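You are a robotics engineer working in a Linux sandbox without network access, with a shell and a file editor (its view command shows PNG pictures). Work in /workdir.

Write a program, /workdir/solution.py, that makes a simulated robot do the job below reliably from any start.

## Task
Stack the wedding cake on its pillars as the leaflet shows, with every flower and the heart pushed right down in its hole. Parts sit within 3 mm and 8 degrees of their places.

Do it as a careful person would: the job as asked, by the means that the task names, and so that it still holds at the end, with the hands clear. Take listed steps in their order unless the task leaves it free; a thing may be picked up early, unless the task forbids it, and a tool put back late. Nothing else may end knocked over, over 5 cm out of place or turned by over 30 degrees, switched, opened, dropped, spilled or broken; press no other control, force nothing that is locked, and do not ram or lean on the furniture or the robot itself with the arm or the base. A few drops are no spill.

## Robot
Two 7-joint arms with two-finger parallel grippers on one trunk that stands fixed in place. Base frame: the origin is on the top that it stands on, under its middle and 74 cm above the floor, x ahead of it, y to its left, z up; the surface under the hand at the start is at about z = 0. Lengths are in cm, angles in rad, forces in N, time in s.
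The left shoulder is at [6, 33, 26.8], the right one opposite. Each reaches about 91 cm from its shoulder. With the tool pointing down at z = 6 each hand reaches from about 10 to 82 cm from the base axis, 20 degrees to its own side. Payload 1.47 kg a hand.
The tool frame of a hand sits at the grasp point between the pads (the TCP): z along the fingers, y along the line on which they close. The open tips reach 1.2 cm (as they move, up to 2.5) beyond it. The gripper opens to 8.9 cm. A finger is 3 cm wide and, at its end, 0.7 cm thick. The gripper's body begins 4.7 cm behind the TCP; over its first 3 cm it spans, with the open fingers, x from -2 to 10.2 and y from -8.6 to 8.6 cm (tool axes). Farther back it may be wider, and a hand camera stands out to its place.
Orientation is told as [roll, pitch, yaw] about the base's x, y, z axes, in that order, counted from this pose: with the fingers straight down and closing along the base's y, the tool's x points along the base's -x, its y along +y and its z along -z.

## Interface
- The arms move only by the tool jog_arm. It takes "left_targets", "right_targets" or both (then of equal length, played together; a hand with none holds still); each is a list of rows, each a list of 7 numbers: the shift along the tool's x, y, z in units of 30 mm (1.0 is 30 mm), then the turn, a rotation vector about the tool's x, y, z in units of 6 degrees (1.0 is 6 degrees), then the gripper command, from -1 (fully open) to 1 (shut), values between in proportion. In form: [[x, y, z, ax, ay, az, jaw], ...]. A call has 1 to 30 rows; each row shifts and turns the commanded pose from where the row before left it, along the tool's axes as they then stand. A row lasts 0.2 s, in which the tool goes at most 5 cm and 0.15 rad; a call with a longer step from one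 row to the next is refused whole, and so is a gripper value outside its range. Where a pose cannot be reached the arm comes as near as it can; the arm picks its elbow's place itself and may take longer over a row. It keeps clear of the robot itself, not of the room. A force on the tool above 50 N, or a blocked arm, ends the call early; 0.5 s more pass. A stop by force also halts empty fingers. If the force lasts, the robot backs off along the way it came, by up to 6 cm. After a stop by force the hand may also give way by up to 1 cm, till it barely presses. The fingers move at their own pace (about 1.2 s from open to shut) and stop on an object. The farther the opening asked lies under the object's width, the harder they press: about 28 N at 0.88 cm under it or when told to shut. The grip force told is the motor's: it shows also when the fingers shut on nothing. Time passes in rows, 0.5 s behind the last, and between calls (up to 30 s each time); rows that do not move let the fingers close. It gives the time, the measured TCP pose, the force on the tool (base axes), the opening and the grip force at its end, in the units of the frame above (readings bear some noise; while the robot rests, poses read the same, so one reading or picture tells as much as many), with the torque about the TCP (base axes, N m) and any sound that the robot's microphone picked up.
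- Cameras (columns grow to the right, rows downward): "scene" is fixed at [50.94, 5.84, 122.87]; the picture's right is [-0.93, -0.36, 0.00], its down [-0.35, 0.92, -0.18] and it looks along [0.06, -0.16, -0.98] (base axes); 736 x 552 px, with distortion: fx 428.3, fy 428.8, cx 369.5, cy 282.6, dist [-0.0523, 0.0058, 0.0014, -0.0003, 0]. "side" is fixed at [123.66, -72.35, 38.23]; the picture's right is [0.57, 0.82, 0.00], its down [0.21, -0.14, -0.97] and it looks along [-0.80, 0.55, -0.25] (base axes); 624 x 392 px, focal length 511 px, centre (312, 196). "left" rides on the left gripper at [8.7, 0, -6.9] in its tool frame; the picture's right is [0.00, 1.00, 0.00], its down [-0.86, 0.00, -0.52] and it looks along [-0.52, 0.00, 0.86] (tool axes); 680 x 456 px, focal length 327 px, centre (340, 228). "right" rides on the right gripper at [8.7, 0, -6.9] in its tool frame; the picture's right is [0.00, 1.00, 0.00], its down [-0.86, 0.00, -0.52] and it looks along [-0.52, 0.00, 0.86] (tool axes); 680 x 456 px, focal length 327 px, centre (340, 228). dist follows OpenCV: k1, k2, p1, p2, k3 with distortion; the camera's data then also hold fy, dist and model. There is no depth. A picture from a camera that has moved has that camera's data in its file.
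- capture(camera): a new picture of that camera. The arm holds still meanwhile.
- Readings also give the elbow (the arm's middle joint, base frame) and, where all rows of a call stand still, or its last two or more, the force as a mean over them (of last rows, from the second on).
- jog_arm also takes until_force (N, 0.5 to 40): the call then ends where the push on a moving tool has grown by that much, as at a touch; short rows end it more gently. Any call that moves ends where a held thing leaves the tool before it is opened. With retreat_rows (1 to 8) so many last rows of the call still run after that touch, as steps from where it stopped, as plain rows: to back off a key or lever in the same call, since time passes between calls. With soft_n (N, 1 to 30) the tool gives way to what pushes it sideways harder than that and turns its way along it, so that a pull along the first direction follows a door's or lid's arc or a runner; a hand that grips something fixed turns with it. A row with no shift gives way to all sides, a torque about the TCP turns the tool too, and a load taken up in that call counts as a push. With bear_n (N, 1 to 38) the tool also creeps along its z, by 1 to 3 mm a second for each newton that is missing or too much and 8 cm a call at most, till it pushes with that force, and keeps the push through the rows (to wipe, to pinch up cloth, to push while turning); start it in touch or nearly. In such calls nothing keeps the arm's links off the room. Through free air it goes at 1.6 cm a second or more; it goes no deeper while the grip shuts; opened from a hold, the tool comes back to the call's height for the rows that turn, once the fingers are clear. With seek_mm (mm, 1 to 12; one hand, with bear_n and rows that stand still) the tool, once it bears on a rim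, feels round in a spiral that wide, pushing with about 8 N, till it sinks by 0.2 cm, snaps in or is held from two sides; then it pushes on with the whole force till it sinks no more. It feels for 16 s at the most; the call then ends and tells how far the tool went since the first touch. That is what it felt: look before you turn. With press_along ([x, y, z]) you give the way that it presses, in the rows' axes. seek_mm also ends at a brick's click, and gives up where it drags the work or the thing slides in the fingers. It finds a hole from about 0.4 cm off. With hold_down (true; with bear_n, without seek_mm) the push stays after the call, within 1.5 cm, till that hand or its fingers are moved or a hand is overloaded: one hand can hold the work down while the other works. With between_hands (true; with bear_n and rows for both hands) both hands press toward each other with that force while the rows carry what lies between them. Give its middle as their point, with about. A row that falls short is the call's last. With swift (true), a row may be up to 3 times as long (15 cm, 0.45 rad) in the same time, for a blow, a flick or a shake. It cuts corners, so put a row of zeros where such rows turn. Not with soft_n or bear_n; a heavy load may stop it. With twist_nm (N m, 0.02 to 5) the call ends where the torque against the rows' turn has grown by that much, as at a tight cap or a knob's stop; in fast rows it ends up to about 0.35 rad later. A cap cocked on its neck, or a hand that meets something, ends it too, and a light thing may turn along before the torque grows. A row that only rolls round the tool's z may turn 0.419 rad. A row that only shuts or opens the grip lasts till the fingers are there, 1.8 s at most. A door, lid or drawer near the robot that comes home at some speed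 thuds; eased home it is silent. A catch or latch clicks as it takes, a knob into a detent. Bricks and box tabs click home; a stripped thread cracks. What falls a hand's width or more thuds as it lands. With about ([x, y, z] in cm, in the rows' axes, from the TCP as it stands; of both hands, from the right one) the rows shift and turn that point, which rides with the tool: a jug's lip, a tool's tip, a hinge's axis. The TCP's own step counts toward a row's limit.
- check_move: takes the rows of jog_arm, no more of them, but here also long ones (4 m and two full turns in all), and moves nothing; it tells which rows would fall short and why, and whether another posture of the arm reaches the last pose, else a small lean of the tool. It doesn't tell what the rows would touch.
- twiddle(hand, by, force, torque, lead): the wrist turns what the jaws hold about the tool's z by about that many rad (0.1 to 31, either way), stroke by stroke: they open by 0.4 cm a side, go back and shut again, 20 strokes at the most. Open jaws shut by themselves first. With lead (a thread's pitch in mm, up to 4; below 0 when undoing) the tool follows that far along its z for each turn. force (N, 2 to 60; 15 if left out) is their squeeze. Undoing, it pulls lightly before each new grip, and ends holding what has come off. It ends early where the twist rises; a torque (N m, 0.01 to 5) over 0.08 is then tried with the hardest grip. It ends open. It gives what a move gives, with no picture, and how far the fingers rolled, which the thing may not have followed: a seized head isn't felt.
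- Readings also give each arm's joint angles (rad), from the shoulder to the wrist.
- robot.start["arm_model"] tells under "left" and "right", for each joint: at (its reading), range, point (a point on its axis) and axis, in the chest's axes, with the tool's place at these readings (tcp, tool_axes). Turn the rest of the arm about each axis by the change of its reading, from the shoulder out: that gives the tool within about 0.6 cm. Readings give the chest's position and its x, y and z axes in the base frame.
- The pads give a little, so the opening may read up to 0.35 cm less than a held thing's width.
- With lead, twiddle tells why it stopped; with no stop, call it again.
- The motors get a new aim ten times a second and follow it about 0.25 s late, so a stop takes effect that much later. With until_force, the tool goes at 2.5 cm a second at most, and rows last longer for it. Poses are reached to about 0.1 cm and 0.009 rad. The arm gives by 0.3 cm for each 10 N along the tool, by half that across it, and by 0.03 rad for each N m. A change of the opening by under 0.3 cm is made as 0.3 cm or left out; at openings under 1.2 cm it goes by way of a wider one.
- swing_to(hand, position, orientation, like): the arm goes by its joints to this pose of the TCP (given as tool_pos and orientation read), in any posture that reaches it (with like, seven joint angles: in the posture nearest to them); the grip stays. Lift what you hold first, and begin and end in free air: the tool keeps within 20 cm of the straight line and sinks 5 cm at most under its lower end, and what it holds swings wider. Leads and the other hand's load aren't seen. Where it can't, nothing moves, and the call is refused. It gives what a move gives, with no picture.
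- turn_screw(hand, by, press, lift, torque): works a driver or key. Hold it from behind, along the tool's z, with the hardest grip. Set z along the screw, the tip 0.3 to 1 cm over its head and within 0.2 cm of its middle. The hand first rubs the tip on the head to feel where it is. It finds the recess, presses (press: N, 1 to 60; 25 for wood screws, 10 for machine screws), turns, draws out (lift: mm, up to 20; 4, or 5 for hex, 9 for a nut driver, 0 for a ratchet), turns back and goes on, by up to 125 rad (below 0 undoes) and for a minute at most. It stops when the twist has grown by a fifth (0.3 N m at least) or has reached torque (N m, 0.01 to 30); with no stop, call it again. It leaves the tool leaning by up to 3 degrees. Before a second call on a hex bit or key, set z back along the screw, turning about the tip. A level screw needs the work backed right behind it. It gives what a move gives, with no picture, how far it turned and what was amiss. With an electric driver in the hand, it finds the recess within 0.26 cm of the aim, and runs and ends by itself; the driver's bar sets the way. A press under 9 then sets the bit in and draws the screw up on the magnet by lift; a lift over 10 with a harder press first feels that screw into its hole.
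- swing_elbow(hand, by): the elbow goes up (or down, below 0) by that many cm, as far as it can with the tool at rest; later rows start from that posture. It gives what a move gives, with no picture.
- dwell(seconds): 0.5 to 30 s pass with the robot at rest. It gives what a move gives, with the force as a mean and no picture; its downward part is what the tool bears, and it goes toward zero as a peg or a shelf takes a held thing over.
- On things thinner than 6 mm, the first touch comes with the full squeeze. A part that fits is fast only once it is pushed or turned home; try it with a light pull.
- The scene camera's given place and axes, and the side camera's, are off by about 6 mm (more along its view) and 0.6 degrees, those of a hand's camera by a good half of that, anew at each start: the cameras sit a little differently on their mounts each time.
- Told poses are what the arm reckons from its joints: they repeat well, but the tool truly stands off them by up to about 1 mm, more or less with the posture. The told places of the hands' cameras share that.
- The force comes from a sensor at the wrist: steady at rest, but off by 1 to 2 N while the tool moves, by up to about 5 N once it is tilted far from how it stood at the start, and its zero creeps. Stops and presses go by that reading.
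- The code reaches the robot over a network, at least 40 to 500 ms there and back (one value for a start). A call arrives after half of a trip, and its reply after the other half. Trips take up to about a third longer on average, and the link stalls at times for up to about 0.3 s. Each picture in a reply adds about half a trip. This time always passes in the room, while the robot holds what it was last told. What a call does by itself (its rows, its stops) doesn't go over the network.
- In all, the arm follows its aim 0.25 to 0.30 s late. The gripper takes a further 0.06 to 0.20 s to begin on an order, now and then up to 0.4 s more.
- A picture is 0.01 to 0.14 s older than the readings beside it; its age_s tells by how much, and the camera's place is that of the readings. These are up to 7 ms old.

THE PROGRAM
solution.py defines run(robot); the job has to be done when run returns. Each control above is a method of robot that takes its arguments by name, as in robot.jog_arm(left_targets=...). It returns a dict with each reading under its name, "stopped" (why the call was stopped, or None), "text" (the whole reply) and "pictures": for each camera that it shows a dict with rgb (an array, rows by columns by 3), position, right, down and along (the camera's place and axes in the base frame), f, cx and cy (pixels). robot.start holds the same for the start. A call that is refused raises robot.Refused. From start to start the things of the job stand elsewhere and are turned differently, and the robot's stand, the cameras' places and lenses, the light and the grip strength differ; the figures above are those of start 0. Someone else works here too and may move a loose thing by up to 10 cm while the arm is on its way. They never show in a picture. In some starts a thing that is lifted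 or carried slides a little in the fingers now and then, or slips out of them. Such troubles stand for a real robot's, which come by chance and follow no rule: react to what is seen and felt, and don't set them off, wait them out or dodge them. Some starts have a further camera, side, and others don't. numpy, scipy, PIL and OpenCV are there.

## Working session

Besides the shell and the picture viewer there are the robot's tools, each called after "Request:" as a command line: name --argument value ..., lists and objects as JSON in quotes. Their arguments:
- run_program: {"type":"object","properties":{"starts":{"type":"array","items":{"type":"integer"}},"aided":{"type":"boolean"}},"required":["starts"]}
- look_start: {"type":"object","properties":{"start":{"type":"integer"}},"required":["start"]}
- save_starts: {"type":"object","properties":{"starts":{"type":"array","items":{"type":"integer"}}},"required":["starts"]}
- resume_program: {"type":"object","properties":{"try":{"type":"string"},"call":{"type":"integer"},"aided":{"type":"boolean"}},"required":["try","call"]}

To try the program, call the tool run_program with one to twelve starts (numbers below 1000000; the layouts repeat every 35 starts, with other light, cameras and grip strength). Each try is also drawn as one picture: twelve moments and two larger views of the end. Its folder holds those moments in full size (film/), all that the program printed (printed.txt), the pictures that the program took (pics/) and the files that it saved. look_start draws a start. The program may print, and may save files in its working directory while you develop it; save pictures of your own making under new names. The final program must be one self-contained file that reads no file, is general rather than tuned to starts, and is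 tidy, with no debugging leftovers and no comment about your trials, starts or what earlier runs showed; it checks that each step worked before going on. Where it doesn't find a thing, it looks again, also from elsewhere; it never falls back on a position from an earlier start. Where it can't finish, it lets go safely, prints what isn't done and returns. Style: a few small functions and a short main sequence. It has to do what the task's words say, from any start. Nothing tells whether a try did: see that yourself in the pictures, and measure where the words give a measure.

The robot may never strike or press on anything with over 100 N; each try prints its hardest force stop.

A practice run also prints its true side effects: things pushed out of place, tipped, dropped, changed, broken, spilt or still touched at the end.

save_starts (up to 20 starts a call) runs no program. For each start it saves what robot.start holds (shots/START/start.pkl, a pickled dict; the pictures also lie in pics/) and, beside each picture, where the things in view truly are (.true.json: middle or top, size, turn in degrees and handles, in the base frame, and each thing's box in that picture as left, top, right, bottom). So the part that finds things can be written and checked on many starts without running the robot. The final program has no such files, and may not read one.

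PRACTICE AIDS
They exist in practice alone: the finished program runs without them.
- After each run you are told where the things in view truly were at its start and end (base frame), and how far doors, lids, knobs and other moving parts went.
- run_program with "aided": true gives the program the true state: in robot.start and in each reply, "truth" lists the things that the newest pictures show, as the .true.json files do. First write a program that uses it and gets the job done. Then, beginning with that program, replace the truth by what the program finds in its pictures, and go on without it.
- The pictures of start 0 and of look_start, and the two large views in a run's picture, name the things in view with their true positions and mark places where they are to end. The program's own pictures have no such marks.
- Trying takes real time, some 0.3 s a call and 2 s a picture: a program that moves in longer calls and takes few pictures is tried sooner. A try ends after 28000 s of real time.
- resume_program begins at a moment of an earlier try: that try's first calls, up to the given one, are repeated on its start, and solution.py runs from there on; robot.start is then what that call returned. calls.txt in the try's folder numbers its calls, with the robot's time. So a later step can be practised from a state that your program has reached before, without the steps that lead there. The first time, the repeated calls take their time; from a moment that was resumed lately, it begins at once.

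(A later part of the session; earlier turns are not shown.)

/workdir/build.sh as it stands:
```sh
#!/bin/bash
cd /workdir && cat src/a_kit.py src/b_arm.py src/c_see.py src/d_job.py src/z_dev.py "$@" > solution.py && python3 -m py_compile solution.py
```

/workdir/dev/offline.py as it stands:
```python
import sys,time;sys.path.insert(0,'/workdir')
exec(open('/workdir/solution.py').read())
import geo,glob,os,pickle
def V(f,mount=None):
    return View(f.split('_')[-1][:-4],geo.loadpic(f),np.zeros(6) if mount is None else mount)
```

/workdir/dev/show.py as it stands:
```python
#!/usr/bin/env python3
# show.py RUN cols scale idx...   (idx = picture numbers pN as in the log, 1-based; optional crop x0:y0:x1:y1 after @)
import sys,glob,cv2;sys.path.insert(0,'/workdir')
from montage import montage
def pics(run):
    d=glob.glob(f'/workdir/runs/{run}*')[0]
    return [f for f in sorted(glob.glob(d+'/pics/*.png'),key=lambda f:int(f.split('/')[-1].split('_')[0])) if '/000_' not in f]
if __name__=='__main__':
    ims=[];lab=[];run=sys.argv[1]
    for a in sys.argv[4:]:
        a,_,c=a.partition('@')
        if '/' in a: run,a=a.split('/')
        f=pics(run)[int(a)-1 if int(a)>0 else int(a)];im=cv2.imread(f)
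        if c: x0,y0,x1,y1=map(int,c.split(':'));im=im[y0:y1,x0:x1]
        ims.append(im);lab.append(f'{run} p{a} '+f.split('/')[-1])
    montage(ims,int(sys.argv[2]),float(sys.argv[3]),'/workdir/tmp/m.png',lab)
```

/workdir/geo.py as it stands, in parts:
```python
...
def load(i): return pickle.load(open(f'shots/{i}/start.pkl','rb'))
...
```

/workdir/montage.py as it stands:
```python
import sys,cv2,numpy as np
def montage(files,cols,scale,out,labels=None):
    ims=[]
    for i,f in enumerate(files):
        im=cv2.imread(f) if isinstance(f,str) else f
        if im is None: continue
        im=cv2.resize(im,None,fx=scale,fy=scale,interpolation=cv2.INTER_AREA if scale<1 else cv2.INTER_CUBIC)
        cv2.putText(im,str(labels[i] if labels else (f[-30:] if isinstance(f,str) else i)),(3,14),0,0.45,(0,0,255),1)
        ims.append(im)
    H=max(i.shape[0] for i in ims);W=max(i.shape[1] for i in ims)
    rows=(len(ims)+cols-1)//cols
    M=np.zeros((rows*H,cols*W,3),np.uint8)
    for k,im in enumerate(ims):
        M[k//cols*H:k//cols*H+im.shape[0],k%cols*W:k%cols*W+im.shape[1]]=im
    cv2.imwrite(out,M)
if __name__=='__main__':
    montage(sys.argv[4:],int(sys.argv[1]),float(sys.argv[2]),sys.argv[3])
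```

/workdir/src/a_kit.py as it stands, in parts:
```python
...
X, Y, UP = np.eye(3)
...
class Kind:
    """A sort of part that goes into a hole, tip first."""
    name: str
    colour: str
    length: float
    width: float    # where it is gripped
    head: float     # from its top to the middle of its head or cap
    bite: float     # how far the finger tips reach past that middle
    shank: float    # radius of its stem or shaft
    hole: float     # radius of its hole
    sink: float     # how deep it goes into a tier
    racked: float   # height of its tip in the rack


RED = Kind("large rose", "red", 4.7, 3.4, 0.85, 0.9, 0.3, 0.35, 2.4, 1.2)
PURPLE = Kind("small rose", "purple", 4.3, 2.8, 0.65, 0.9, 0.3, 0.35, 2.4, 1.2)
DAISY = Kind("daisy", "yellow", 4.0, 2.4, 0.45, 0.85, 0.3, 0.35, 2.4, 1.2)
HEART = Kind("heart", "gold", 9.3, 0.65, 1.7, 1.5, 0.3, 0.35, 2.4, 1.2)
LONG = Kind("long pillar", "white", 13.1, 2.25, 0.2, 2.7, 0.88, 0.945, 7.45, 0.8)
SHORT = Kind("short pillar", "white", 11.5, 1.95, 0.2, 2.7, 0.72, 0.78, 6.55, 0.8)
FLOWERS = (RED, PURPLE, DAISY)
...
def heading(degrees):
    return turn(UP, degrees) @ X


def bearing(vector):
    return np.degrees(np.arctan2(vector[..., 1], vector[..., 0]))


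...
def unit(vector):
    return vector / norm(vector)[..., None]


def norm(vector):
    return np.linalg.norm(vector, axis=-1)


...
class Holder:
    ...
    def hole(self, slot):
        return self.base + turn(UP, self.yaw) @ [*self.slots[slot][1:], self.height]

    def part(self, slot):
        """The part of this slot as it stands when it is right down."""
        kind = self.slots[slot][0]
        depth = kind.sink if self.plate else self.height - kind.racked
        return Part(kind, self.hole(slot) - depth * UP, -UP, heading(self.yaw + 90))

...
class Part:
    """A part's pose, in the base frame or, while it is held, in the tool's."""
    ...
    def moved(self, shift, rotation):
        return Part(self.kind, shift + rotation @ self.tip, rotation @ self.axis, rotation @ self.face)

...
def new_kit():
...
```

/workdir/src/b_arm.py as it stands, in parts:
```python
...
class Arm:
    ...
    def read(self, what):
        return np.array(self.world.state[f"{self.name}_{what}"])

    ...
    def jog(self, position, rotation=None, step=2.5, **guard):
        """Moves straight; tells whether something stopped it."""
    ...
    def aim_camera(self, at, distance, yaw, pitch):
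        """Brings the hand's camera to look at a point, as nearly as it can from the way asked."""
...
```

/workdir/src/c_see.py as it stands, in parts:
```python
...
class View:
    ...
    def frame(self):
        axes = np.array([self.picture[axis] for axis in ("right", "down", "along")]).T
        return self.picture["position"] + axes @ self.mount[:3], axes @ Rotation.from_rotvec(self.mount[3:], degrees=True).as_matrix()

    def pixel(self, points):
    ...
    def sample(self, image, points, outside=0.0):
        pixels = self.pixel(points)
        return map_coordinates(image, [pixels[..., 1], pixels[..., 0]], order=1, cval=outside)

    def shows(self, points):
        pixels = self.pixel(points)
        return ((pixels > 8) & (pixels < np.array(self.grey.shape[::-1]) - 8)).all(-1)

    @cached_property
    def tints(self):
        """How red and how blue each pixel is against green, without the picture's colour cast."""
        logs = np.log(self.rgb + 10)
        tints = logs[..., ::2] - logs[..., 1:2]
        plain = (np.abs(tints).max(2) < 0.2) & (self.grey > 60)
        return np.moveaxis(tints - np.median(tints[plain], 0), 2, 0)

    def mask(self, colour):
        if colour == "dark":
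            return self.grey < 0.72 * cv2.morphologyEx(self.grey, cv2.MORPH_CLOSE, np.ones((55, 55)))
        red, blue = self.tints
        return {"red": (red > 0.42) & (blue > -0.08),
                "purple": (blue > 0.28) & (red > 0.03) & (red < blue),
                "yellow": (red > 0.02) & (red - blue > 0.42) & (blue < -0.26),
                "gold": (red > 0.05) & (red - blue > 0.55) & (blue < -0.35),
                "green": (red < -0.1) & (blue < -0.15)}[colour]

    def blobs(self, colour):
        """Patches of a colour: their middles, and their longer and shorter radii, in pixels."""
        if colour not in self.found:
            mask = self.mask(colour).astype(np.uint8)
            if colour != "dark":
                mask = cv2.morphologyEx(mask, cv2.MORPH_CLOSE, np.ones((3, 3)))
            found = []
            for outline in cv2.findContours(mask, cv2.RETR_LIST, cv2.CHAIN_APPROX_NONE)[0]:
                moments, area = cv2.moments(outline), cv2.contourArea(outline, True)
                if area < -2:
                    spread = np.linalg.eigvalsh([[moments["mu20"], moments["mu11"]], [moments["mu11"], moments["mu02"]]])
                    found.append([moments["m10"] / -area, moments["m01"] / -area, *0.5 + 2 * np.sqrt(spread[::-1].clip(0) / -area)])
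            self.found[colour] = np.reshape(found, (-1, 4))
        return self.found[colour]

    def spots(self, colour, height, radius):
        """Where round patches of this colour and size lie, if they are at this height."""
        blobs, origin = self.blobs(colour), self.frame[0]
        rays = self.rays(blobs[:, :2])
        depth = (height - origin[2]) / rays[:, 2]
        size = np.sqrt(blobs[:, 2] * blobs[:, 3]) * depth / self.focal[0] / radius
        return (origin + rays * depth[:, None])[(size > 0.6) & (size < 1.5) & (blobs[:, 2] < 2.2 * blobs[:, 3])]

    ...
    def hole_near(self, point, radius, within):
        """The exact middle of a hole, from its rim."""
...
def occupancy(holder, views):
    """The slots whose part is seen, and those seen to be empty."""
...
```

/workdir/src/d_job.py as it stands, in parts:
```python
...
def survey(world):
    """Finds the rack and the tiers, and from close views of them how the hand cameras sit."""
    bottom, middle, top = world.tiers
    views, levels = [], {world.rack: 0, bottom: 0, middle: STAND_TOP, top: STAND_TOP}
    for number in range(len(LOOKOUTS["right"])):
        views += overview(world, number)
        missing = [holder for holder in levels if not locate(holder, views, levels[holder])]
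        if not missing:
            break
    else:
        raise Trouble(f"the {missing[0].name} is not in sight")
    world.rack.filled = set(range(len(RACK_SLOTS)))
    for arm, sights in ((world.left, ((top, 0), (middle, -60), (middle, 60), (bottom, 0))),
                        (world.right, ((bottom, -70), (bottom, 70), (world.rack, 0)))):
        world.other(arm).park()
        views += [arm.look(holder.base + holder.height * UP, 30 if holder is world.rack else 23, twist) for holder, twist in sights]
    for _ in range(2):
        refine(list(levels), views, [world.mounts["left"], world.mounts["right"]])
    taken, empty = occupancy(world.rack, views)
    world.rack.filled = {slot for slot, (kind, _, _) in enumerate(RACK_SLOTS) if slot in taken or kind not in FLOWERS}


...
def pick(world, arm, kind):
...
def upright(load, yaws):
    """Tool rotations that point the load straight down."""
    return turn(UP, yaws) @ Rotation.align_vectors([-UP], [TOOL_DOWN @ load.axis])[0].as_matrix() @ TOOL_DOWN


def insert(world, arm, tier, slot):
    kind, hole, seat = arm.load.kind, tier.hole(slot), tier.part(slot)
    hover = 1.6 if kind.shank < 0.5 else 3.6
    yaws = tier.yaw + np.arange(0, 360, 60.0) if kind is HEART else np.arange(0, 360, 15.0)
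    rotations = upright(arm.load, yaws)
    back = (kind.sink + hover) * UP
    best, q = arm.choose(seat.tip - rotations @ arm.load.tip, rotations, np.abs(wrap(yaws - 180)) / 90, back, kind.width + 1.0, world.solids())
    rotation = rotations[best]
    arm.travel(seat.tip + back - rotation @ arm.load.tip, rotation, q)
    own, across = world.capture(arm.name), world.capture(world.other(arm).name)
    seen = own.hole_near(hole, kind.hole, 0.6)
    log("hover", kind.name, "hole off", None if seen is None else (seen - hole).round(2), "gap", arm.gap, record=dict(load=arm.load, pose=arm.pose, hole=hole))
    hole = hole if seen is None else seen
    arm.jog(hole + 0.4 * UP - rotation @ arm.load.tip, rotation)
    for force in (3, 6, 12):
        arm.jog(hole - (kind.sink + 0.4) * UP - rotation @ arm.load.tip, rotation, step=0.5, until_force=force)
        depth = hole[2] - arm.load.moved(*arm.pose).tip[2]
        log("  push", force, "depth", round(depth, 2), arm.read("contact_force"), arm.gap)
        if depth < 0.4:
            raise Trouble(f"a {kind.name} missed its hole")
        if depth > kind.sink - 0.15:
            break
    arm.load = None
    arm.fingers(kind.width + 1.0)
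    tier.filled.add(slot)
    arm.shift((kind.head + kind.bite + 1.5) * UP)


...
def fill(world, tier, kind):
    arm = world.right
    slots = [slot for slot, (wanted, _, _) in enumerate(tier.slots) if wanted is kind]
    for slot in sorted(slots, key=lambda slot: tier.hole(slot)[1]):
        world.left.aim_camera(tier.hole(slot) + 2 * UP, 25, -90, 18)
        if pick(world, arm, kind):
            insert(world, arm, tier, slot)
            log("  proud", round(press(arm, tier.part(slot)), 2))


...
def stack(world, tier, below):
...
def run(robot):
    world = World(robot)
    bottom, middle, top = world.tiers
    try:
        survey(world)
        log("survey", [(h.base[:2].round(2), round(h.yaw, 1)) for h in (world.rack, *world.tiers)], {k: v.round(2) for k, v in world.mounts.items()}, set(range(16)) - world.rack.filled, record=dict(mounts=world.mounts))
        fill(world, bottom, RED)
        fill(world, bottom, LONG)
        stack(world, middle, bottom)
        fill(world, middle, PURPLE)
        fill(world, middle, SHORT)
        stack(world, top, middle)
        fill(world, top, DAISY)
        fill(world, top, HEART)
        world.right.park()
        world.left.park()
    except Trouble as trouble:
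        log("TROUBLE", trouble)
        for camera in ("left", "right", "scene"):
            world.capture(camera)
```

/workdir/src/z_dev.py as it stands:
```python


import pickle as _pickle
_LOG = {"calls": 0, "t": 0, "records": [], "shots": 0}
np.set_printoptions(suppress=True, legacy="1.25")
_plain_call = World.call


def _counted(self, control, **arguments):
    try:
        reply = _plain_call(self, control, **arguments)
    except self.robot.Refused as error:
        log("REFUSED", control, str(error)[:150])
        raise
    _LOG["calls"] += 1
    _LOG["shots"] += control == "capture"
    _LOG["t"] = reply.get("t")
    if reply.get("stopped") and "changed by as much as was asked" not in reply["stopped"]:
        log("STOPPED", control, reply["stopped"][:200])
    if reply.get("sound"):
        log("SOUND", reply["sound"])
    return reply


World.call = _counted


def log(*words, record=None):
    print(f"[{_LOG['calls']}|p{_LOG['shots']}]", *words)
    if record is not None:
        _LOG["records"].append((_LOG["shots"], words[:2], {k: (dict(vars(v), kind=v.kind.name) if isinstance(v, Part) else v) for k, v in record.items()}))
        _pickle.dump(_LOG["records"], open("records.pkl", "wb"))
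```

View /workdir/tmp/m.png

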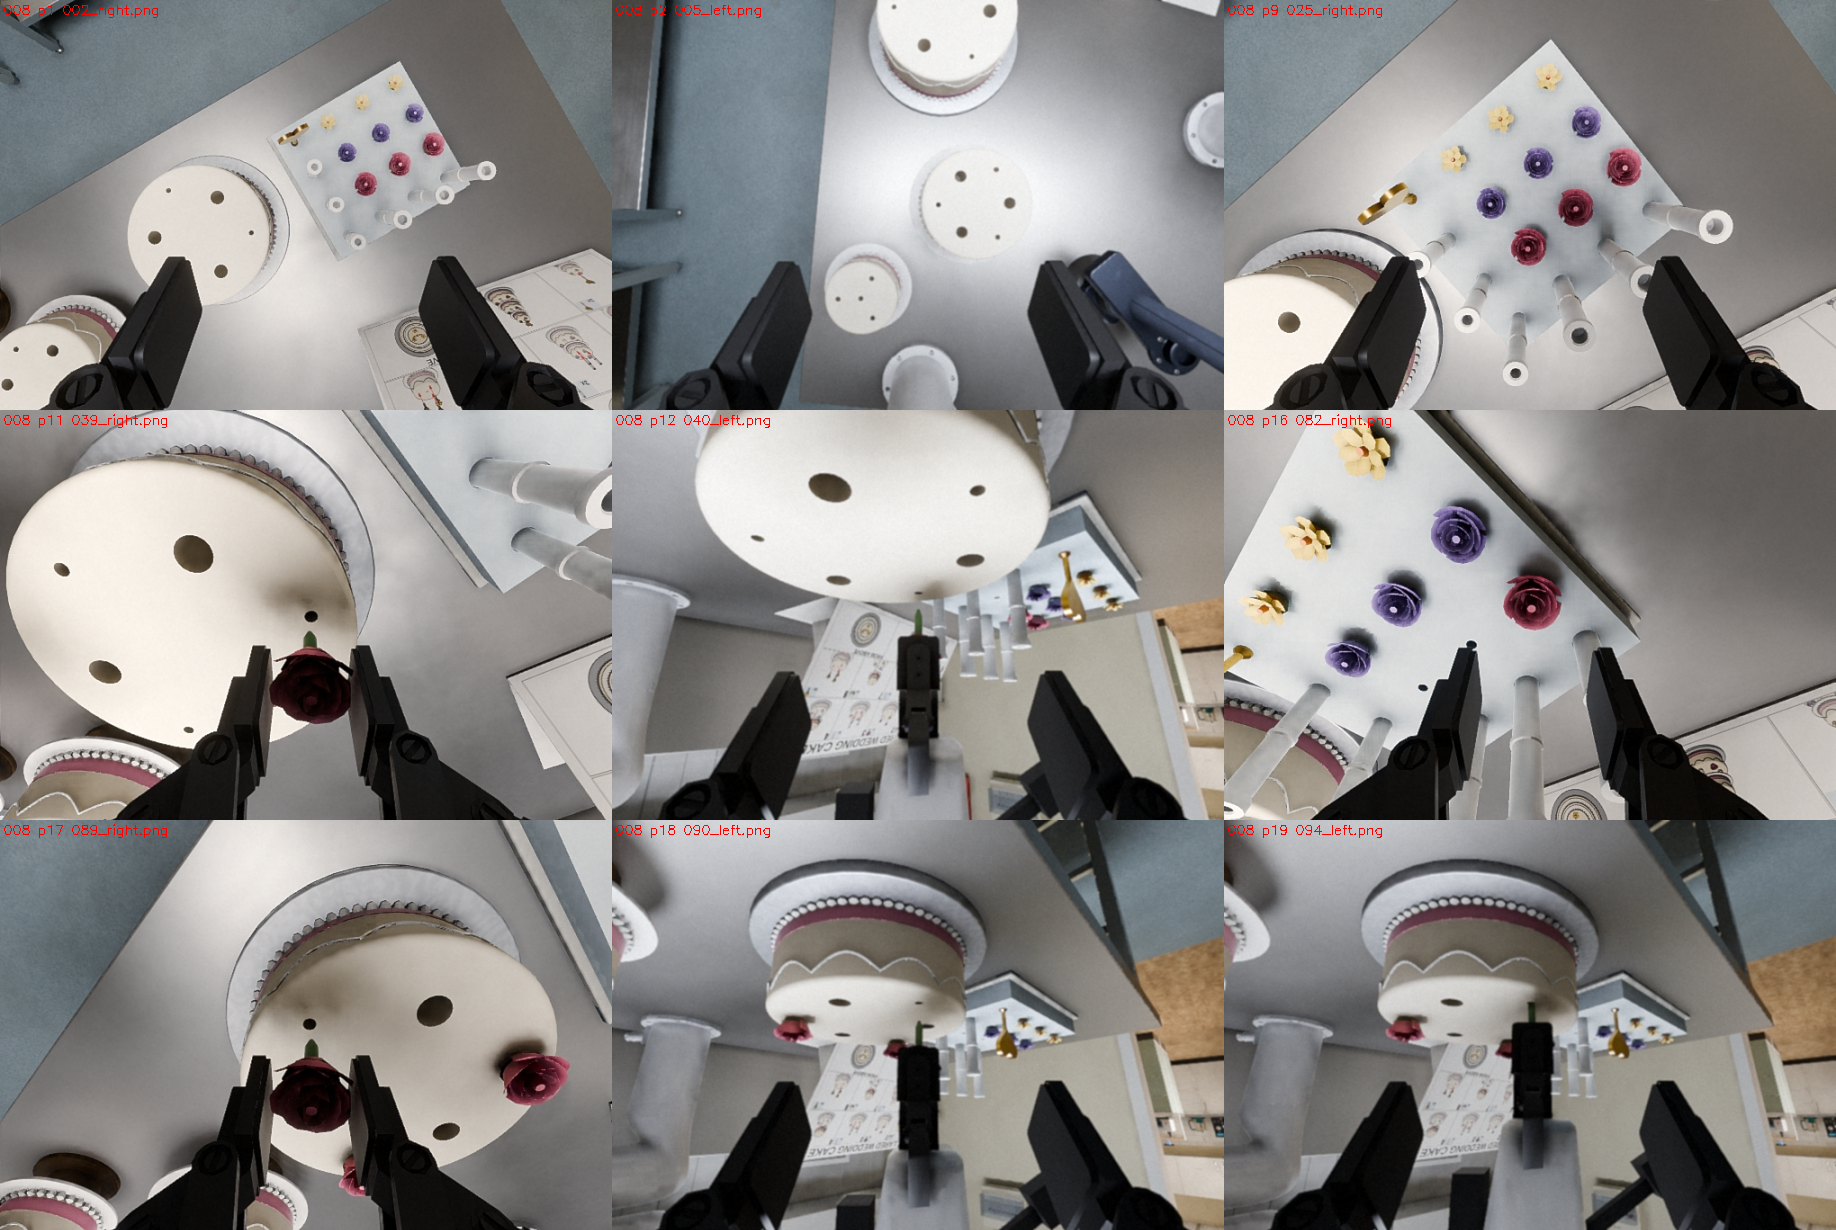

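```bash
cd /workdir && cat >> dev/offline.py <<'EOF'
sys.path.insert(0,'/workdir/dev')
from show import pics
from montage import montage
def recs(run): return pickle.load(open(glob.glob(f'/workdir/runs/{run}*')[0]+'/records.pkl','rb'))
def PV(run,n):
    f=pics(run)[n-1];v=V(f);v.mount=recs(run)[0][2]['mounts'][v.camera];return v
EOF
python3 - <<'EOF'
exec(open('/workdir/dev/offline.py').read())
v=PV('008',9)
for nm,P in dict(daisy=[68.9,-20.2,4.8],daisy2=[77.4,-28.7,4.8],red=[61,-28.1,5],pur=[64.9,-24.2,5],cake=[47,-7,8.7],rack=[59,-22,3.6]).items():
    Q=np.array(P)+.7*heading(np.arange(0,360,20.))
    print(nm,[np.percentile(v.sample(t,Q),[10,50,90]).round(2) for t in (*v.tints,v.grey)])
v=PV('008',11);r=recs('008')[1][2];print(r['hole'],v.spots('dark',8.7,.35),v.blobs('dark')[np.argsort(norm(v.blobs('dark')[:,:2]-v.pixel(r['hole'])))[:2]])
EOF
```

```text
daisy [array([0.06, 0.07, 0.1 ]), array([-0.31, -0.22, -0.19]), array([177.76, 199.53, 205.95])]
daisy2 [array([0.06, 0.07, 0.09]), array([-0.28, -0.22, -0.18]), array([184.36, 199.69, 206.76])]
red [array([0.75, 0.96, 1.2 ]), array([0.22, 0.29, 0.32]), array([23.62, 39.48, 50.51])]
pur [array([0.13, 0.16, 0.19]), array([0.47, 0.53, 0.57]), array([39.08, 52.4 , 68.69])]
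cake [array([0.  , 0.03, 0.1 ]), array([-0.19, -0.06, -0.02]), array([ 27.27, 145.63, 244.12])]
rack [array([-0.03, -0.02, -0.02]), array([0.01, 0.01, 0.02]), array([207.89, 209.93, 214.42])]
[ 49.84320388 -13.6657012    8.7       ] [[ 40.28126818  -4.92377133   8.7       ]
 [ 52.6359799   -0.99035006   8.7       ]
 [ 52.86774535 -26.59601802   8.7       ]
 [ 55.99109809 -26.95431849   8.7       ]] [[350.79815063 341.02520507 141.29926608  88.45250155]
 [304.78876844 113.13511421 158.51859244  56.0877175 ]]
```

```bash
cd /workdir && python3 - <<'EOF'
s=open('src/c_see.py').read()
a=s.index('    def mask(self, colour):');b=s.index('    def spots(self')
s=s[:a]+'''    def mask(self, colour):
        red, blue = self.tints
        if colour == "yellow":
            return (red > 0.02) & ((red - blue) * np.sqrt(self.grey / 200) > 0.21)
        if colour == "red":
            return (red > 0.42) & (blue > -0.08)
        return (blue > 0.28) & (red > 0.03) & (red < blue)

    def blobs(self, colour):
        """Patches of a colour: their middles, and their longer and shorter radii, in pixels."""
        if colour not in self.found:
            if colour == "dark":
                masks = [self.grey < 0.72 * cv2.morphologyEx(self.grey, cv2.MORPH_CLOSE, np.ones((size, size))) for size in (11, 25, 57)]
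            else:
                masks = [cv2.morphologyEx(np.uint8(self.mask(colour)), cv2.MORPH_CLOSE, np.ones((3, 3)))]
            found = []
            for outline in (line for mask in masks for line in cv2.findContours(np.uint8(mask), cv2.RETR_LIST, cv2.CHAIN_APPROX_NONE)[0]):
                moments, area = cv2.moments(outline), -cv2.contourArea(outline, True)
                if area > 2:
                    spread = np.linalg.eigvalsh([[moments["mu20"], moments["mu11"]], [moments["mu11"], moments["mu02"]]])
                    radii = 2 * np.sqrt(spread[::-1].clip(0) / area)
                    if area > 0.8 * np.pi * radii.prod():
                        found.append([moments["m10"] / area, moments["m01"] / area, *radii + 0.5])
            self.found[colour] = np.reshape(found, (-1, 4))
        return self.found[colour]

'''+s[b:]
open('src/c_see.py','w').write(s)
s=open('src/d_job.py').read()
s=s.replace('''if slot in taken or kind not in FLOWERS}''','''if slot in taken or slot not in empty or kind not in FLOWERS}''')
s=s.replace('''    for force in (3, 6, 12):
        arm.jog(hole - (kind.sink + 0.4) * UP - rotation @ arm.load.tip, rotation, step=0.5, until_force=force)''','''    for force in (3, 6, 12, 18):
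        arm.jog(hole - (kind.sink + 0.6) * UP - rotation @ arm.load.tip, rotation, step=0.5, until_force=force)''')
s=s.replace("if depth < 0.4:","if depth < 0.15:")
open('src/d_job.py','w').write(s)
EOF
./build.sh; python3 - <<'EOF'
exec(open('/workdir/dev/offline.py').read())
v=PV('008',11);r=recs('008')[1][2];print(v.hole_near(r['hole'],.35,.6)-r['hole'])
rack,t=new_kit();rack.base=np.array([65.03,-28.24,0]);rack.yaw=135.1
for n in (1,9,10,13,16): print(occupancy(rack,[PV('008',n)]))
EOF
```

```text
[0.05926581 0.01785944 0.        ]
({0, 3, 5, 6, 7, 9, 10, 11, 13, 14, 15}, set())
({0, 1, 2, 3, 4, 5, 6, 7, 8, 9, 10, 11, 13, 14, 15}, set())
({2, 5, 6, 7, 8, 9, 10, 13}, {8, 13, 4, 12})
({3, 6, 7, 9, 10, 11, 13, 14}, {8, 12, 5, 14})
({7, 9, 10, 11, 13, 14, 15}, {4, 5, 6, 8, 12, 15})
```

Request:
run_program --starts '[0,3]'

```text
start 0: the program ran to its end; ended at 142 s after 86 calls; force stops 0; side effects: none; picture: runs/009_start0/film.png
truly, at the start (base frame, cm): bottom cake tier middle [47.6, -6.6, 4.4], turned 138.0 degrees; large sugar rose middle [69.4, -36.6, 3.6], turned 135.0 degrees; large sugar rose middle [65.2, -32.4, 3.6], turned 135.0 degrees; large sugar rose middle [61.0, -28.1, 3.6], turned 135.0 degrees; long cake pillar middle [65.5, -40.6, 7.4], turned 135.0 degrees; long cake pillar middle [61.2, -36.3, 7.4], turned 135.0 degrees; long cake pillar middle [57.0, -32.1, 7.4], turned 135.0 degrees; middle cake tier middle [24.1, 8.0, 7.0], turned 142.0 degrees; small sugar rose middle [73.4, -32.7, 3.4], turned 135.0 degrees; small sugar rose middle [69.2, -28.4, 3.4], turned 135.0 degrees; small sugar rose middle [64.9, -24.2, 3.4], turned 135.0 degrees; short cake pillar middle [60.7, -19.9, 6.6], turned 135.0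 degrees; short cake pillar middle [56.7, -23.9, 6.6], turned 135.0 degrees; short cake pillar middle [52.8, -27.9, 6.6], turned 135.0 degrees; top cake tier middle [24.3, 28.3, 6.7], turned 142.0 degrees; yellow sugar daisy middle [77.4, -28.7, 3.2], turned 135.0 degrees
truly, at the end (base frame, cm): bottom cake tier middle [47.6, -6.6, 4.4], turned 138.0 degrees; large sugar rose middle [52.7, -1.0, 8.7], turned 142.0 degrees; large sugar rose middle [40.3, -4.9, 8.7], turned 135.0 degrees; large sugar rose middle [49.9, -13.8, 8.7], turned 136.0 degrees; long cake pillar middle [65.5, -40.6, 7.4], turned 135.0 degrees; long cake pillar middle [61.2, -36.3, 7.4], turned 135.0 degrees; long cake pillar middle [57.0, -32.1, 7.4], turned 135.0 degrees; middle cake tier middle [24.1, 8.0, 7.0], turned 142.0 degrees; small sugar rose middle [73.4, -32.7, 3.4], turned 135.0 degrees; small sugar rose middle [69.2, -28.4, 3.4], turned 135.0 degrees; small sugar rose middle [64.9, -24.2, 3.4], turned 135.0 degrees; short cake pillar middle [60.7, -19.9, 6.6], turned 135.0 degrees; short cake pillar middle [56.7, -23.9, 6.6], turned 135.0 degrees; short cake pillar middle [52.7, -27.9, 6.6], turned 135.0 degrees; top cake tier middle [24.3, 28.3, 6.7], turned 142.0 degrees; yellow sugar daisy middle [77.4, -28.7, 3.2], turned 135.0 degrees
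[20|p9] survey [(array([ 65.06, -28.21]), 135.1), (array([47.57, -6.55]), 17.8), (array([24.06,  7.97]), 21.7), (array([24.19, 28.25]), 21.7)] {'left': array([-0.04, -0.01, -0.2 , -0.13,  0.05,  0.2 ]), 'right': array([-0.35,  0.1 , -0.11, -0.25,  0.66, -0.13]), 'scene': array([0., 0., 0., 0., 0., 0.])} set()
[25|p10] before pick large rose ({2, 5, 6, 7, 8, 9, 10, 13}, {1, 4, 8, 12, 13}) 5
[27|p10] gripped 3.37 16.1
[32|p12] hover large rose hole off [ 0.06 -0.01  0.  ] gap 3.37
[34|p12]   push 3 depth 1.87 [-0.1  0.4 -0.4] 3.37
[35|p12]   push 6 depth 2.41 [-0.3 -0.2  0.6] 3.37
[41|p12]   proud 0.03
[46|p13] before pick large rose ({3, 6, 7, 9, 10, 11, 13, 14}, {8, 12, 5, 14}) 6
[48|p13] gripped 3.37 16.7
[53|p15] hover large rose hole off [ 0.05  0.06 -0.  ] gap 3.37
[55|p15]   push 3 depth 0.19 [ 0.1  0.5 -0.2] 3.37
[56|p15]   push 6 depth 2.43 [-0.4 -0.2  0.7] 3.37
[62|p15]   proud 0.05
[67|p16] before pick large rose ({7, 9, 10, 11, 13, 14, 15}, {4, 5, 6, 8, 12, 15}) 7
[69|p16] gripped 3.37 16.2
[74|p18] hover large rose hole off [0.1  0.05 0.  ] gap 3.28
[76|p18]   push 3 depth 1.12 [-0.2  0.2  0.2] 3.28
[77|p18]   push 6 depth 2.42 [-0.2 -0.2  1. ] 3.28
[83|p18]   proud 0.06
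[83|p18] TROUBLE the left hand finds no clear way

start 3: the program ran to its end; ended at 148 s after 77 calls; force stops 0; side effects: wc pink0 is still touched; picture: runs/009_start3/film.png
truly, at the start (base frame, cm): bottom cake tier middle [50.4, -3.8, 4.4], turned -139.0 degrees; large sugar rose middle [69.4, -36.6, 3.6], turned 135.0 degrees; large sugar rose middle [65.2, -32.4, 3.6], turned 135.0 degrees; large sugar rose middle [61.0, -28.1, 3.6], turned 135.0 degrees; long cake pillar middle [65.5, -40.6, 7.4], turned 135.0 degrees; long cake pillar middle [61.2, -36.3, 7.4], turned 135.0 degrees; long cake pillar middle [57.0, -32.1, 7.4], turned 135.0 degrees; middle cake tier middle [24.5, 6.3, 7.0], turned 141.0 degrees; small sugar rose middle [73.4, -32.7, 3.4], turned 135.0 degrees; small sugar rose middle [69.2, -28.4, 3.4], turned 135.0 degrees; small sugar rose middle [64.9, -24.2, 3.4], turned 135.0 degrees; short cake pillar middle [60.7, -19.9, 6.6], turned 135.0 degrees; short cake pillar middle [56.7, -23.9, 6.6], turned 135.0 degrees; short cake pillar middle [52.7, -27.9, 6.6], turned 135.0 degrees; top cake tier middle [24.8, 26.6, 6.7], turned 141.0 degrees; yellow sugar daisy middle [77.4, -28.7, 3.2], turned 135.0 degrees
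truly, at the end (base frame, cm): bottom cake tier middle [50.4, -3.8, 4.4], turned -139.0 degrees; large sugar rose middle [45.5, 1.9, 11.0], turned 138.0 degrees; large sugar rose middle [57.7, -2.3, 8.7], turned 135.0 degrees; large sugar rose middle [48.0, -10.9, 8.7], turned 136.0 degrees; long cake pillar middle [65.5, -40.6, 7.4], turned 135.0 degrees; long cake pillar middle [61.2, -36.3, 7.4], turned 136.0 degrees; long cake pillar middle [57.0, -32.1, 7.4], turned 135.0 degrees; middle cake tier middle [24.5, 6.3, 7.0], turned 141.0 degrees; small sugar rose middle [73.4, -32.7, 3.4], turned 135.0 degrees; small sugar rose middle [69.2, -28.4, 3.4], turned 135.0 degrees; small sugar rose middle [64.9, -24.2, 3.4], turned 135.0 degrees; short cake pillar middle [60.7, -19.9, 6.6], turned 135.0 degrees; short cake pillar middle [56.7, -23.9, 6.6], turned 135.0 degrees; short cake pillar middle [52.7, -27.9, 6.6], turned 135.0 degrees; top cake tier middle [24.8, 26.6, 6.7], turned 141.0 degrees; yellow sugar daisy middle [77.4, -28.7, 3.2], turned 135.0 degrees
[20|p9] survey [(array([ 64.97, -28.35]), 134.9), (array([50.32, -3.82]), 101.4), (array([24.52,  6.24]), 21.3), (array([24.79, 26.51]), 21.2)] {'left': array([ 0.17,  0.11, -0.36, -0.08,  0.09, -0.01]), 'right': array([ 0.17,  0.07, -0.55,  0.19,  0.05,  0.3 ]), 'scene': array([0., 0., 0., 0., 0., 0.])} set()
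[25|p10] before pick large rose ({2, 5, 6, 7, 8, 9, 10, 13}, {0, 8, 4, 12}) 5
[27|p10] gripped 3.37 16.6
[32|p12] hover large rose hole off [ 0.03 -0.06  0.  ] gap 3.37
[34|p12]   push 3 depth 2.41 [0.2 0.  1. ] 3.37
[40|p12]   proud -0.01
[45|p13] before pick large rose ({3, 6, 7, 9, 10, 11, 13, 14}, {3, 5, 8, 12, 14}) 6
[47|p13] gripped 3.37 16.5
[52|p15] hover large rose hole off [ 0.07 -0.02  0.  ] gap 3.37
[54|p15]   push 3 depth 2.41 [0.5 0.4 1.2] 3.37
[60|p15]   proud -0.01
[65|p16] before pick large rose ({7, 9, 10, 11, 13, 14, 15}, {4, 5, 6, 8, 12, 15}) 7
[67|p16] gripped 3.37 16.9
[72|p18] hover large rose hole off [-0.02 -0.    0.  ] gap 3.37
[74|p18]   push 3 depth 0.14 [ 0.2 -0.2  0.1] 3.33
[74|p18] TROUBLE a large rose missed its hole
```

```bash
cd /workdir && python3 dev/show.py 009_start3 4 3.5 14@280:200:410:360 17@280:200:410:360 18@280:170:410:330 19@280:170:410:330 009_start0/14@280:200:410:360 17@280:200:410:360 15@280:170:410:330 18@280:170:410:330; python3 - <<'EOF'
exec(open('/workdir/dev/offline.py').read())
for run in ('009_start0','009_start3'):
    for n,w,r in recs(run)[1:]: print(n,r['load']['tip'].round(2),r['load']['axis'].round(3),(r['pose'][0]+r['pose'][1]@r['load']['tip']-r['hole']).round(2), bearing(-r['pose'][1][:,0]).round())
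EOF
```

```text
12 [0.06 0.   5.35] [0.001 0.004 1.   ] [-0.02  0.06  1.57] -180.0
15 [-0.06  0.    5.42] [0.002 0.    1.   ] [-0.03 -0.04  1.61] -180.0
18 [0.  0.  5.4] [ 0.002 -0.005  1.   ] [ 0.04 -0.08  1.65] -180.0
12 [0.06 0.   5.36] [ 0.007 -0.002  1.   ] [-0.05 -0.01  1.58] -180.0
15 [0.02 0.   5.37] [0.    0.002 1.   ] [-0.04 -0.06  1.57] -180.0
18 [-0.09  0.    5.49] [-0.005 -0.005  1.   ] [-0.02 -0.02  1.63] -180.0
```

View /workdir/tmp/m.png

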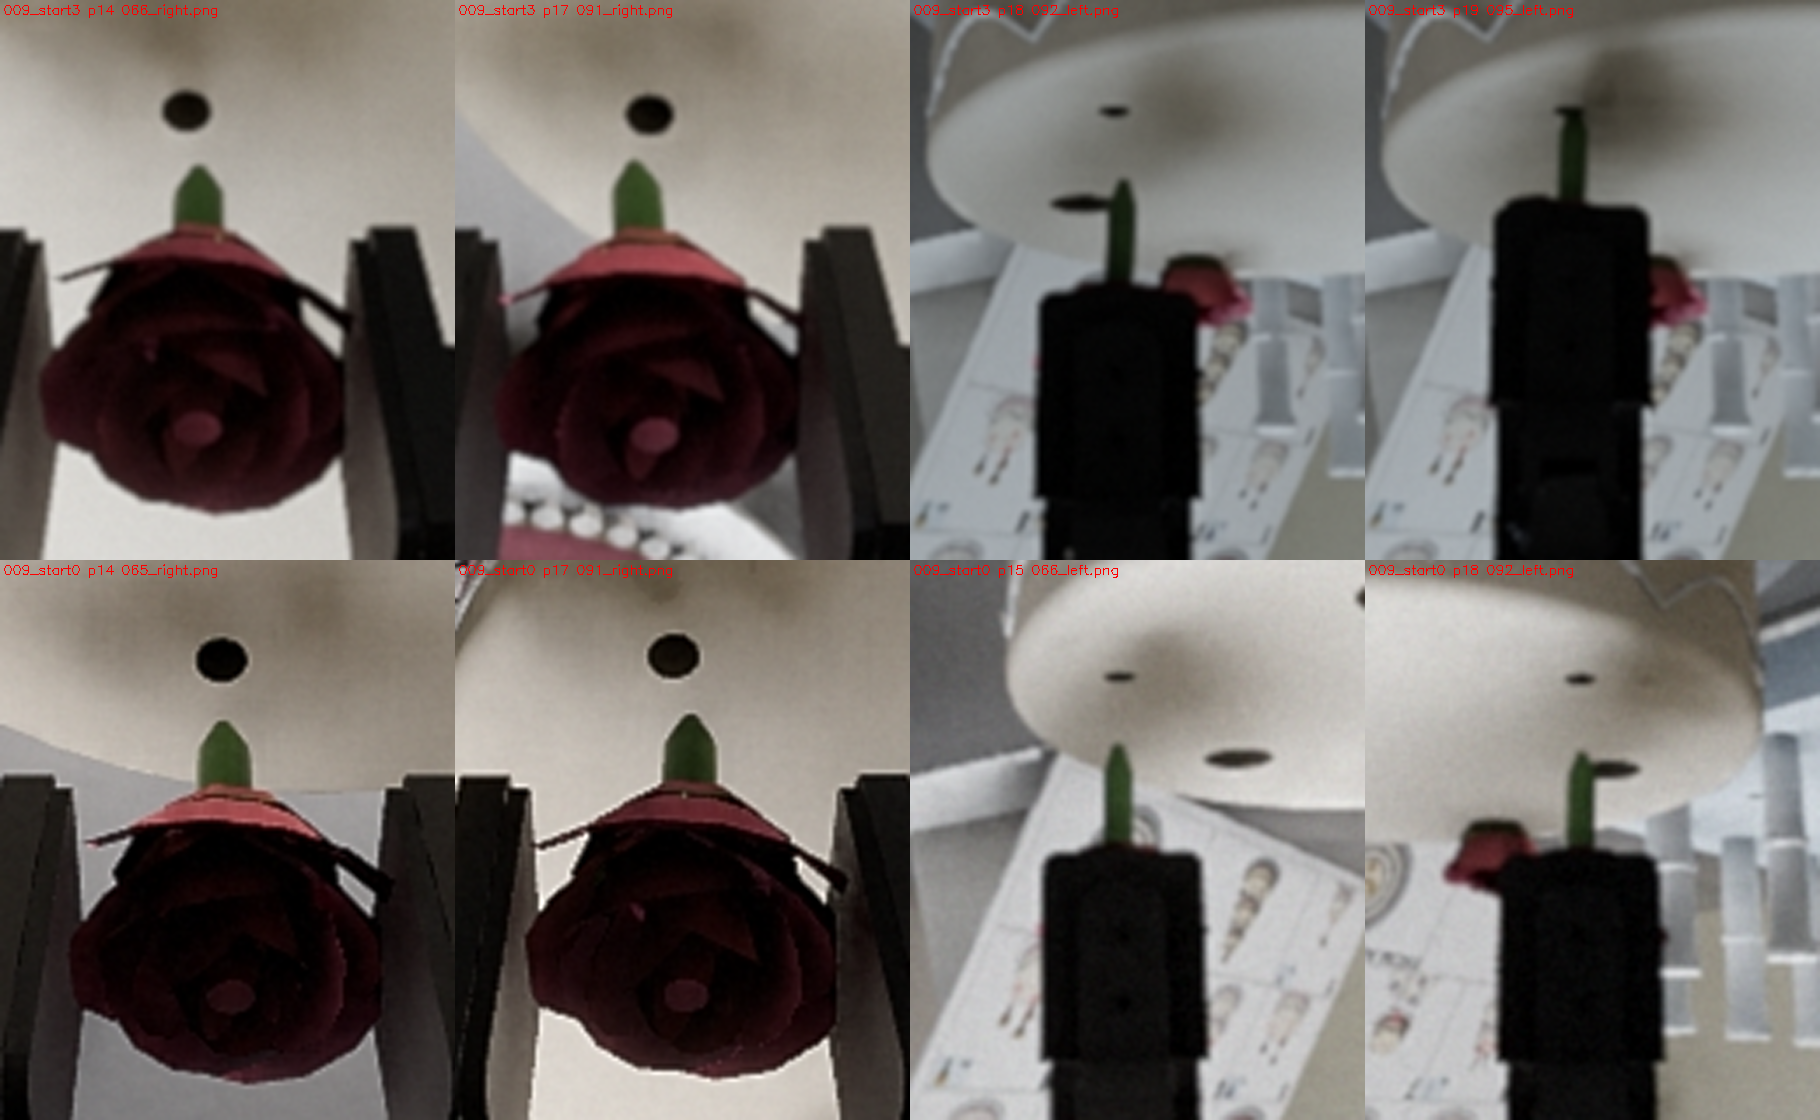

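```bash
cd /workdir && cat >> src/c_see.py <<'EOF'
def outline_score(view, kind, tips, axes):
    """How well the outline of the stem or shaft fits the picture, for each of many poses."""
    taper = 2.2 * kind.shank
    bare = kind.sink - 0.5 if kind.shank < 0.5 else kind.length - 5
    up = np.r_[np.linspace(0.25, 1, 4) * taper, np.linspace(taper, bare, 9)[1:]]
    radii = np.interp(up, [0, taper], [kind.tip, kind.shank])
    sight = unit(tips - view.frame[0])
    side = unit(np.cross(axes, sight))
    forward = np.cross(sight, side)
    middles = tips[:, None] - up[:, None] * axes[:, None]
    blur = 1.3 * norm(tips[0] - view.frame[0]) / view.focal[0]
    end = tips + kind.tip * np.abs((sight * axes).sum(1))[:, None] * forward
    edges = [(middles + sign * radii[:, None] * side[:, None], sign * side[:, None]) for sign in (-1, 1)] + [(end[:, None], forward[:, None])]
    scores = []
    for points, outward in edges:
        if kind in FLOWERS:
            step = view.sample(view.greenness, points - blur * outward) - view.sample(view.greenness, points + blur * outward)
        else:
            step = norm(np.stack([view.sample(image, points - blur * outward) - view.sample(image, points + blur * outward)
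                                  for image in (np.log(view.grey + 10), *view.tints)], -1))
        scores.append(np.sqrt(step.clip(0) + 0.01).mean(1))
    return np.sqrt(scores[0] * scores[1]) + 0.25 * scores[2]


def refit(part, views, reach):
    """The pose near this one whose outline fits the views best; `reach` is how far it may be off."""
    kind, head, tip = part.kind, part.head, part.tip
    offsets = np.linspace(-1, 1, 25)
    at_head, at_tip = [grid.reshape(-1, 1) for grid in np.meshgrid(offsets, offsets)]
    for scale in (reach, reach / 2, 0.2, 0.1):
        for view in [*views, None]:
            axis = unit(tip - head)
            if view:
                side = unit(np.cross(axis, tip - view.frame[0]))
                heads, tips = head + at_head * scale * side / 2, tip + at_tip * scale * side
            else:
                heads, tips = [end + np.outer(offsets * min(scale, 1), axis) for end in (head, tip)]
            score = sum(outline_score(one, kind, tips, unit(tips - heads)) for one in ([view] if view else views))
            score -= 0.1 * norm(heads - part.head) + 0.02 * norm(tips - part.tip)
            head, tip = heads[score.argmax()], tips[score.argmax()]
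    return Part(kind, tip, unit(tip - head), part.face)


EOF
python3 - <<'EOF'
import re
s=open('/workdir/src/c_see.py').read()
s=s.replace('''    def mask(self, colour):''','''    @cached_property
    def greenness(self):
        return (-self.tints[0]).clip(0, 0.3)

    def mask(self, colour):''')
open('/workdir/src/c_see.py','w').write(s)
s=open('/workdir/src/a_kit.py').read()
s=s.replace("    hole: float     # radius of its hole\n","    tip: float      # radius of the tapered end\n    hole: float     # radius of its hole\n")
s=s.replace("0.3, 0.35,","0.33, 0.1, 0.35,").replace("0.88, 0.945","0.88, 0.45, 0.945").replace("0.72, 0.78","0.72, 0.36, 0.78")
open('/workdir/src/a_kit.py','w').write(s)
s=open('/workdir/src/d_job.py').read()
s=s.replace('''        world.left.aim_camera(tier.hole(slot) + 2 * UP, 25, -90, 18)
        if pick(world, arm, kind):
''','''        if pick(world, arm, kind):
            world.left.aim_camera(tier.hole(slot) + (2 if kind.shank < 0.5 else 6) * UP, 25, -90, 18)
''')
s=s.replace('''    hole = hole if seen is None else seen
''','''    hole = hole if seen is None else seen
    position, rotation = arm.pose
    before = arm.load
    after = refit(arm.load.moved(position, rotation), [own, across], 1.0).moved(-rotation.T @ position, rotation.T)
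    log("  refit", (after.tip - before.tip).round(2), (after.head - before.head).round(2))
    if kind in FLOWERS:
        arm.load = after
    rotation = upright(arm.load, yaws[best])
''')
s=s.replace("if depth < 0.15:","if depth < 0.1:")
s=s.replace('''        log("TROUBLE", trouble)''','''        log("TROUBLE", trouble, say=True, record=dump(world))''')
open('/workdir/src/d_job.py','w').write(s)
s=open('/workdir/src/z_dev.py').read()
s=s.replace('''def log(*words, record=None):
    print(f"[{_LOG['calls']}|p{_LOG['shots']}]", *words)
''','''def dump(world):
    return dict(state={k: v for k, v in world.state.items() if k != "pictures"}, holders=[(h.base, h.yaw, h.filled) for h in (world.rack, *world.tiers)],
                stands=world.stands, mounts=world.mounts, jaws=(world.left.jaw, world.right.jaw))


def log(*words, record=None, say=False):
    with open("log.txt", "a") as file:
        print(f"[{_LOG['calls']}|p{_LOG['shots']}]", *words, file=file)
    if say:
        print(f"[{_LOG['calls']}|p{_LOG['shots']}]", *words)
''').replace('str(error)[:150])','str(error)[:150], say=True)').replace('[:200])','[:200], say=True)').replace('reply["sound"])','reply["sound"], say=True)')
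open('/workdir/src/z_dev.py','w').write(s)
EOF
./build.sh; cat >> dev/offline.py <<'EOF'
KINDS={k.name:k for k in (RED,PURPLE,DAISY,HEART,LONG,SHORT)}
def mkpart(d): return Part(KINDS[d['kind']],d['tip'],d['axis'],d['face'])
def draw(v,parts,half=60,k=3,at=None):
    c=v.pixel(parts[0].tip*.7+.3*parts[0].head if at is None else at);M=np.array([[k,0,k*(half-c[0])],[0,k,k*(half-c[1])]])
    im=cv2.warpAffine(np.ascontiguousarray(v.picture['rgb'][...,::-1]),M,(2*half*k,2*half*k),flags=cv2.INTER_CUBIC)
    for p,col in zip(parts,((0,0,255),(255,128,0),(0,255,255))):
        K=p.kind;side=unit(np.cross(p.axis,p.tip-v.frame[0]))
        for s in(-1,1):
            up=np.r_[0,np.linspace(2.2*K.shank,K.length-K.head,10)];r=np.r_[K.tip,[K.shank]*9,K.width/2]
            for u in v.pixel(p.tip-up[:,None]*p.axis+s*r[:,None]*side): cv2.circle(im,tuple(np.round(M@[*u,1]).astype(int)),1,col,-1)
    return im
def hovers(run,kinds=None,half=None,k=None):
    ims=[];lab=[]
    for n,w,r in recs(run):
        if w[0]!='hover' or (kinds and w[1] not in kinds): continue
        views=[PV(run,n-1),PV(run,n)];P,R=r['pose'];p=mkpart(r['load']).moved(P,R);t=time.time();f=refit(p,views,1.0)
        print(run,n,w[1],((f.tip-p.tip)@R).round(2),((f.head-p.head)@R).round(2),[outline_score(v,p.kind,f.tip[None],f.axis[None])[0].round(2) for v in views],round(time.time()-t,2))
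        for v in views: ims.append(draw(v,[f,p],*((half,k) if half else (45,3) if p.kind.shank<.5 else (68,2))));lab.append(f'{run} p{n}')
    return ims,lab
EOF
python3 - <<'EOF'
exec(open('/workdir/dev/offline.py').read())
a,b=hovers('009_start0');c,d=hovers('009_start3');montage(a+c,6,1,'tmp/m.png',b+d)
EOF
```

```text
009_start0 12 large rose [ 0.    0.06 -0.07] [-0.02  0.   -0.07] [0.32, 0.45] 0.13
009_start0 15 large rose [-0.03 -0.1  -0.04] [ 0.   -0.02 -0.04] [0.33, 0.44] 0.12
009_start0 18 large rose [ 0.02  0.05 -0.13] [-0.08  0.01 -0.13] [0.3, 0.43] 0.11
009_start3 12 large rose [ 0.31  0.03 -0.22] [ 0.07 -0.02 -0.21] [0.31, 0.43] 0.16
009_start3 15 large rose [ 0.25  0.17 -0.22] [ 0.04  0.02 -0.21] [0.29, 0.44] 0.1
009_start3 18 large rose [ 0.3  -0.19 -0.24] [ 0.13  0.02 -0.23] [0.34, 0.41] 0.1
```

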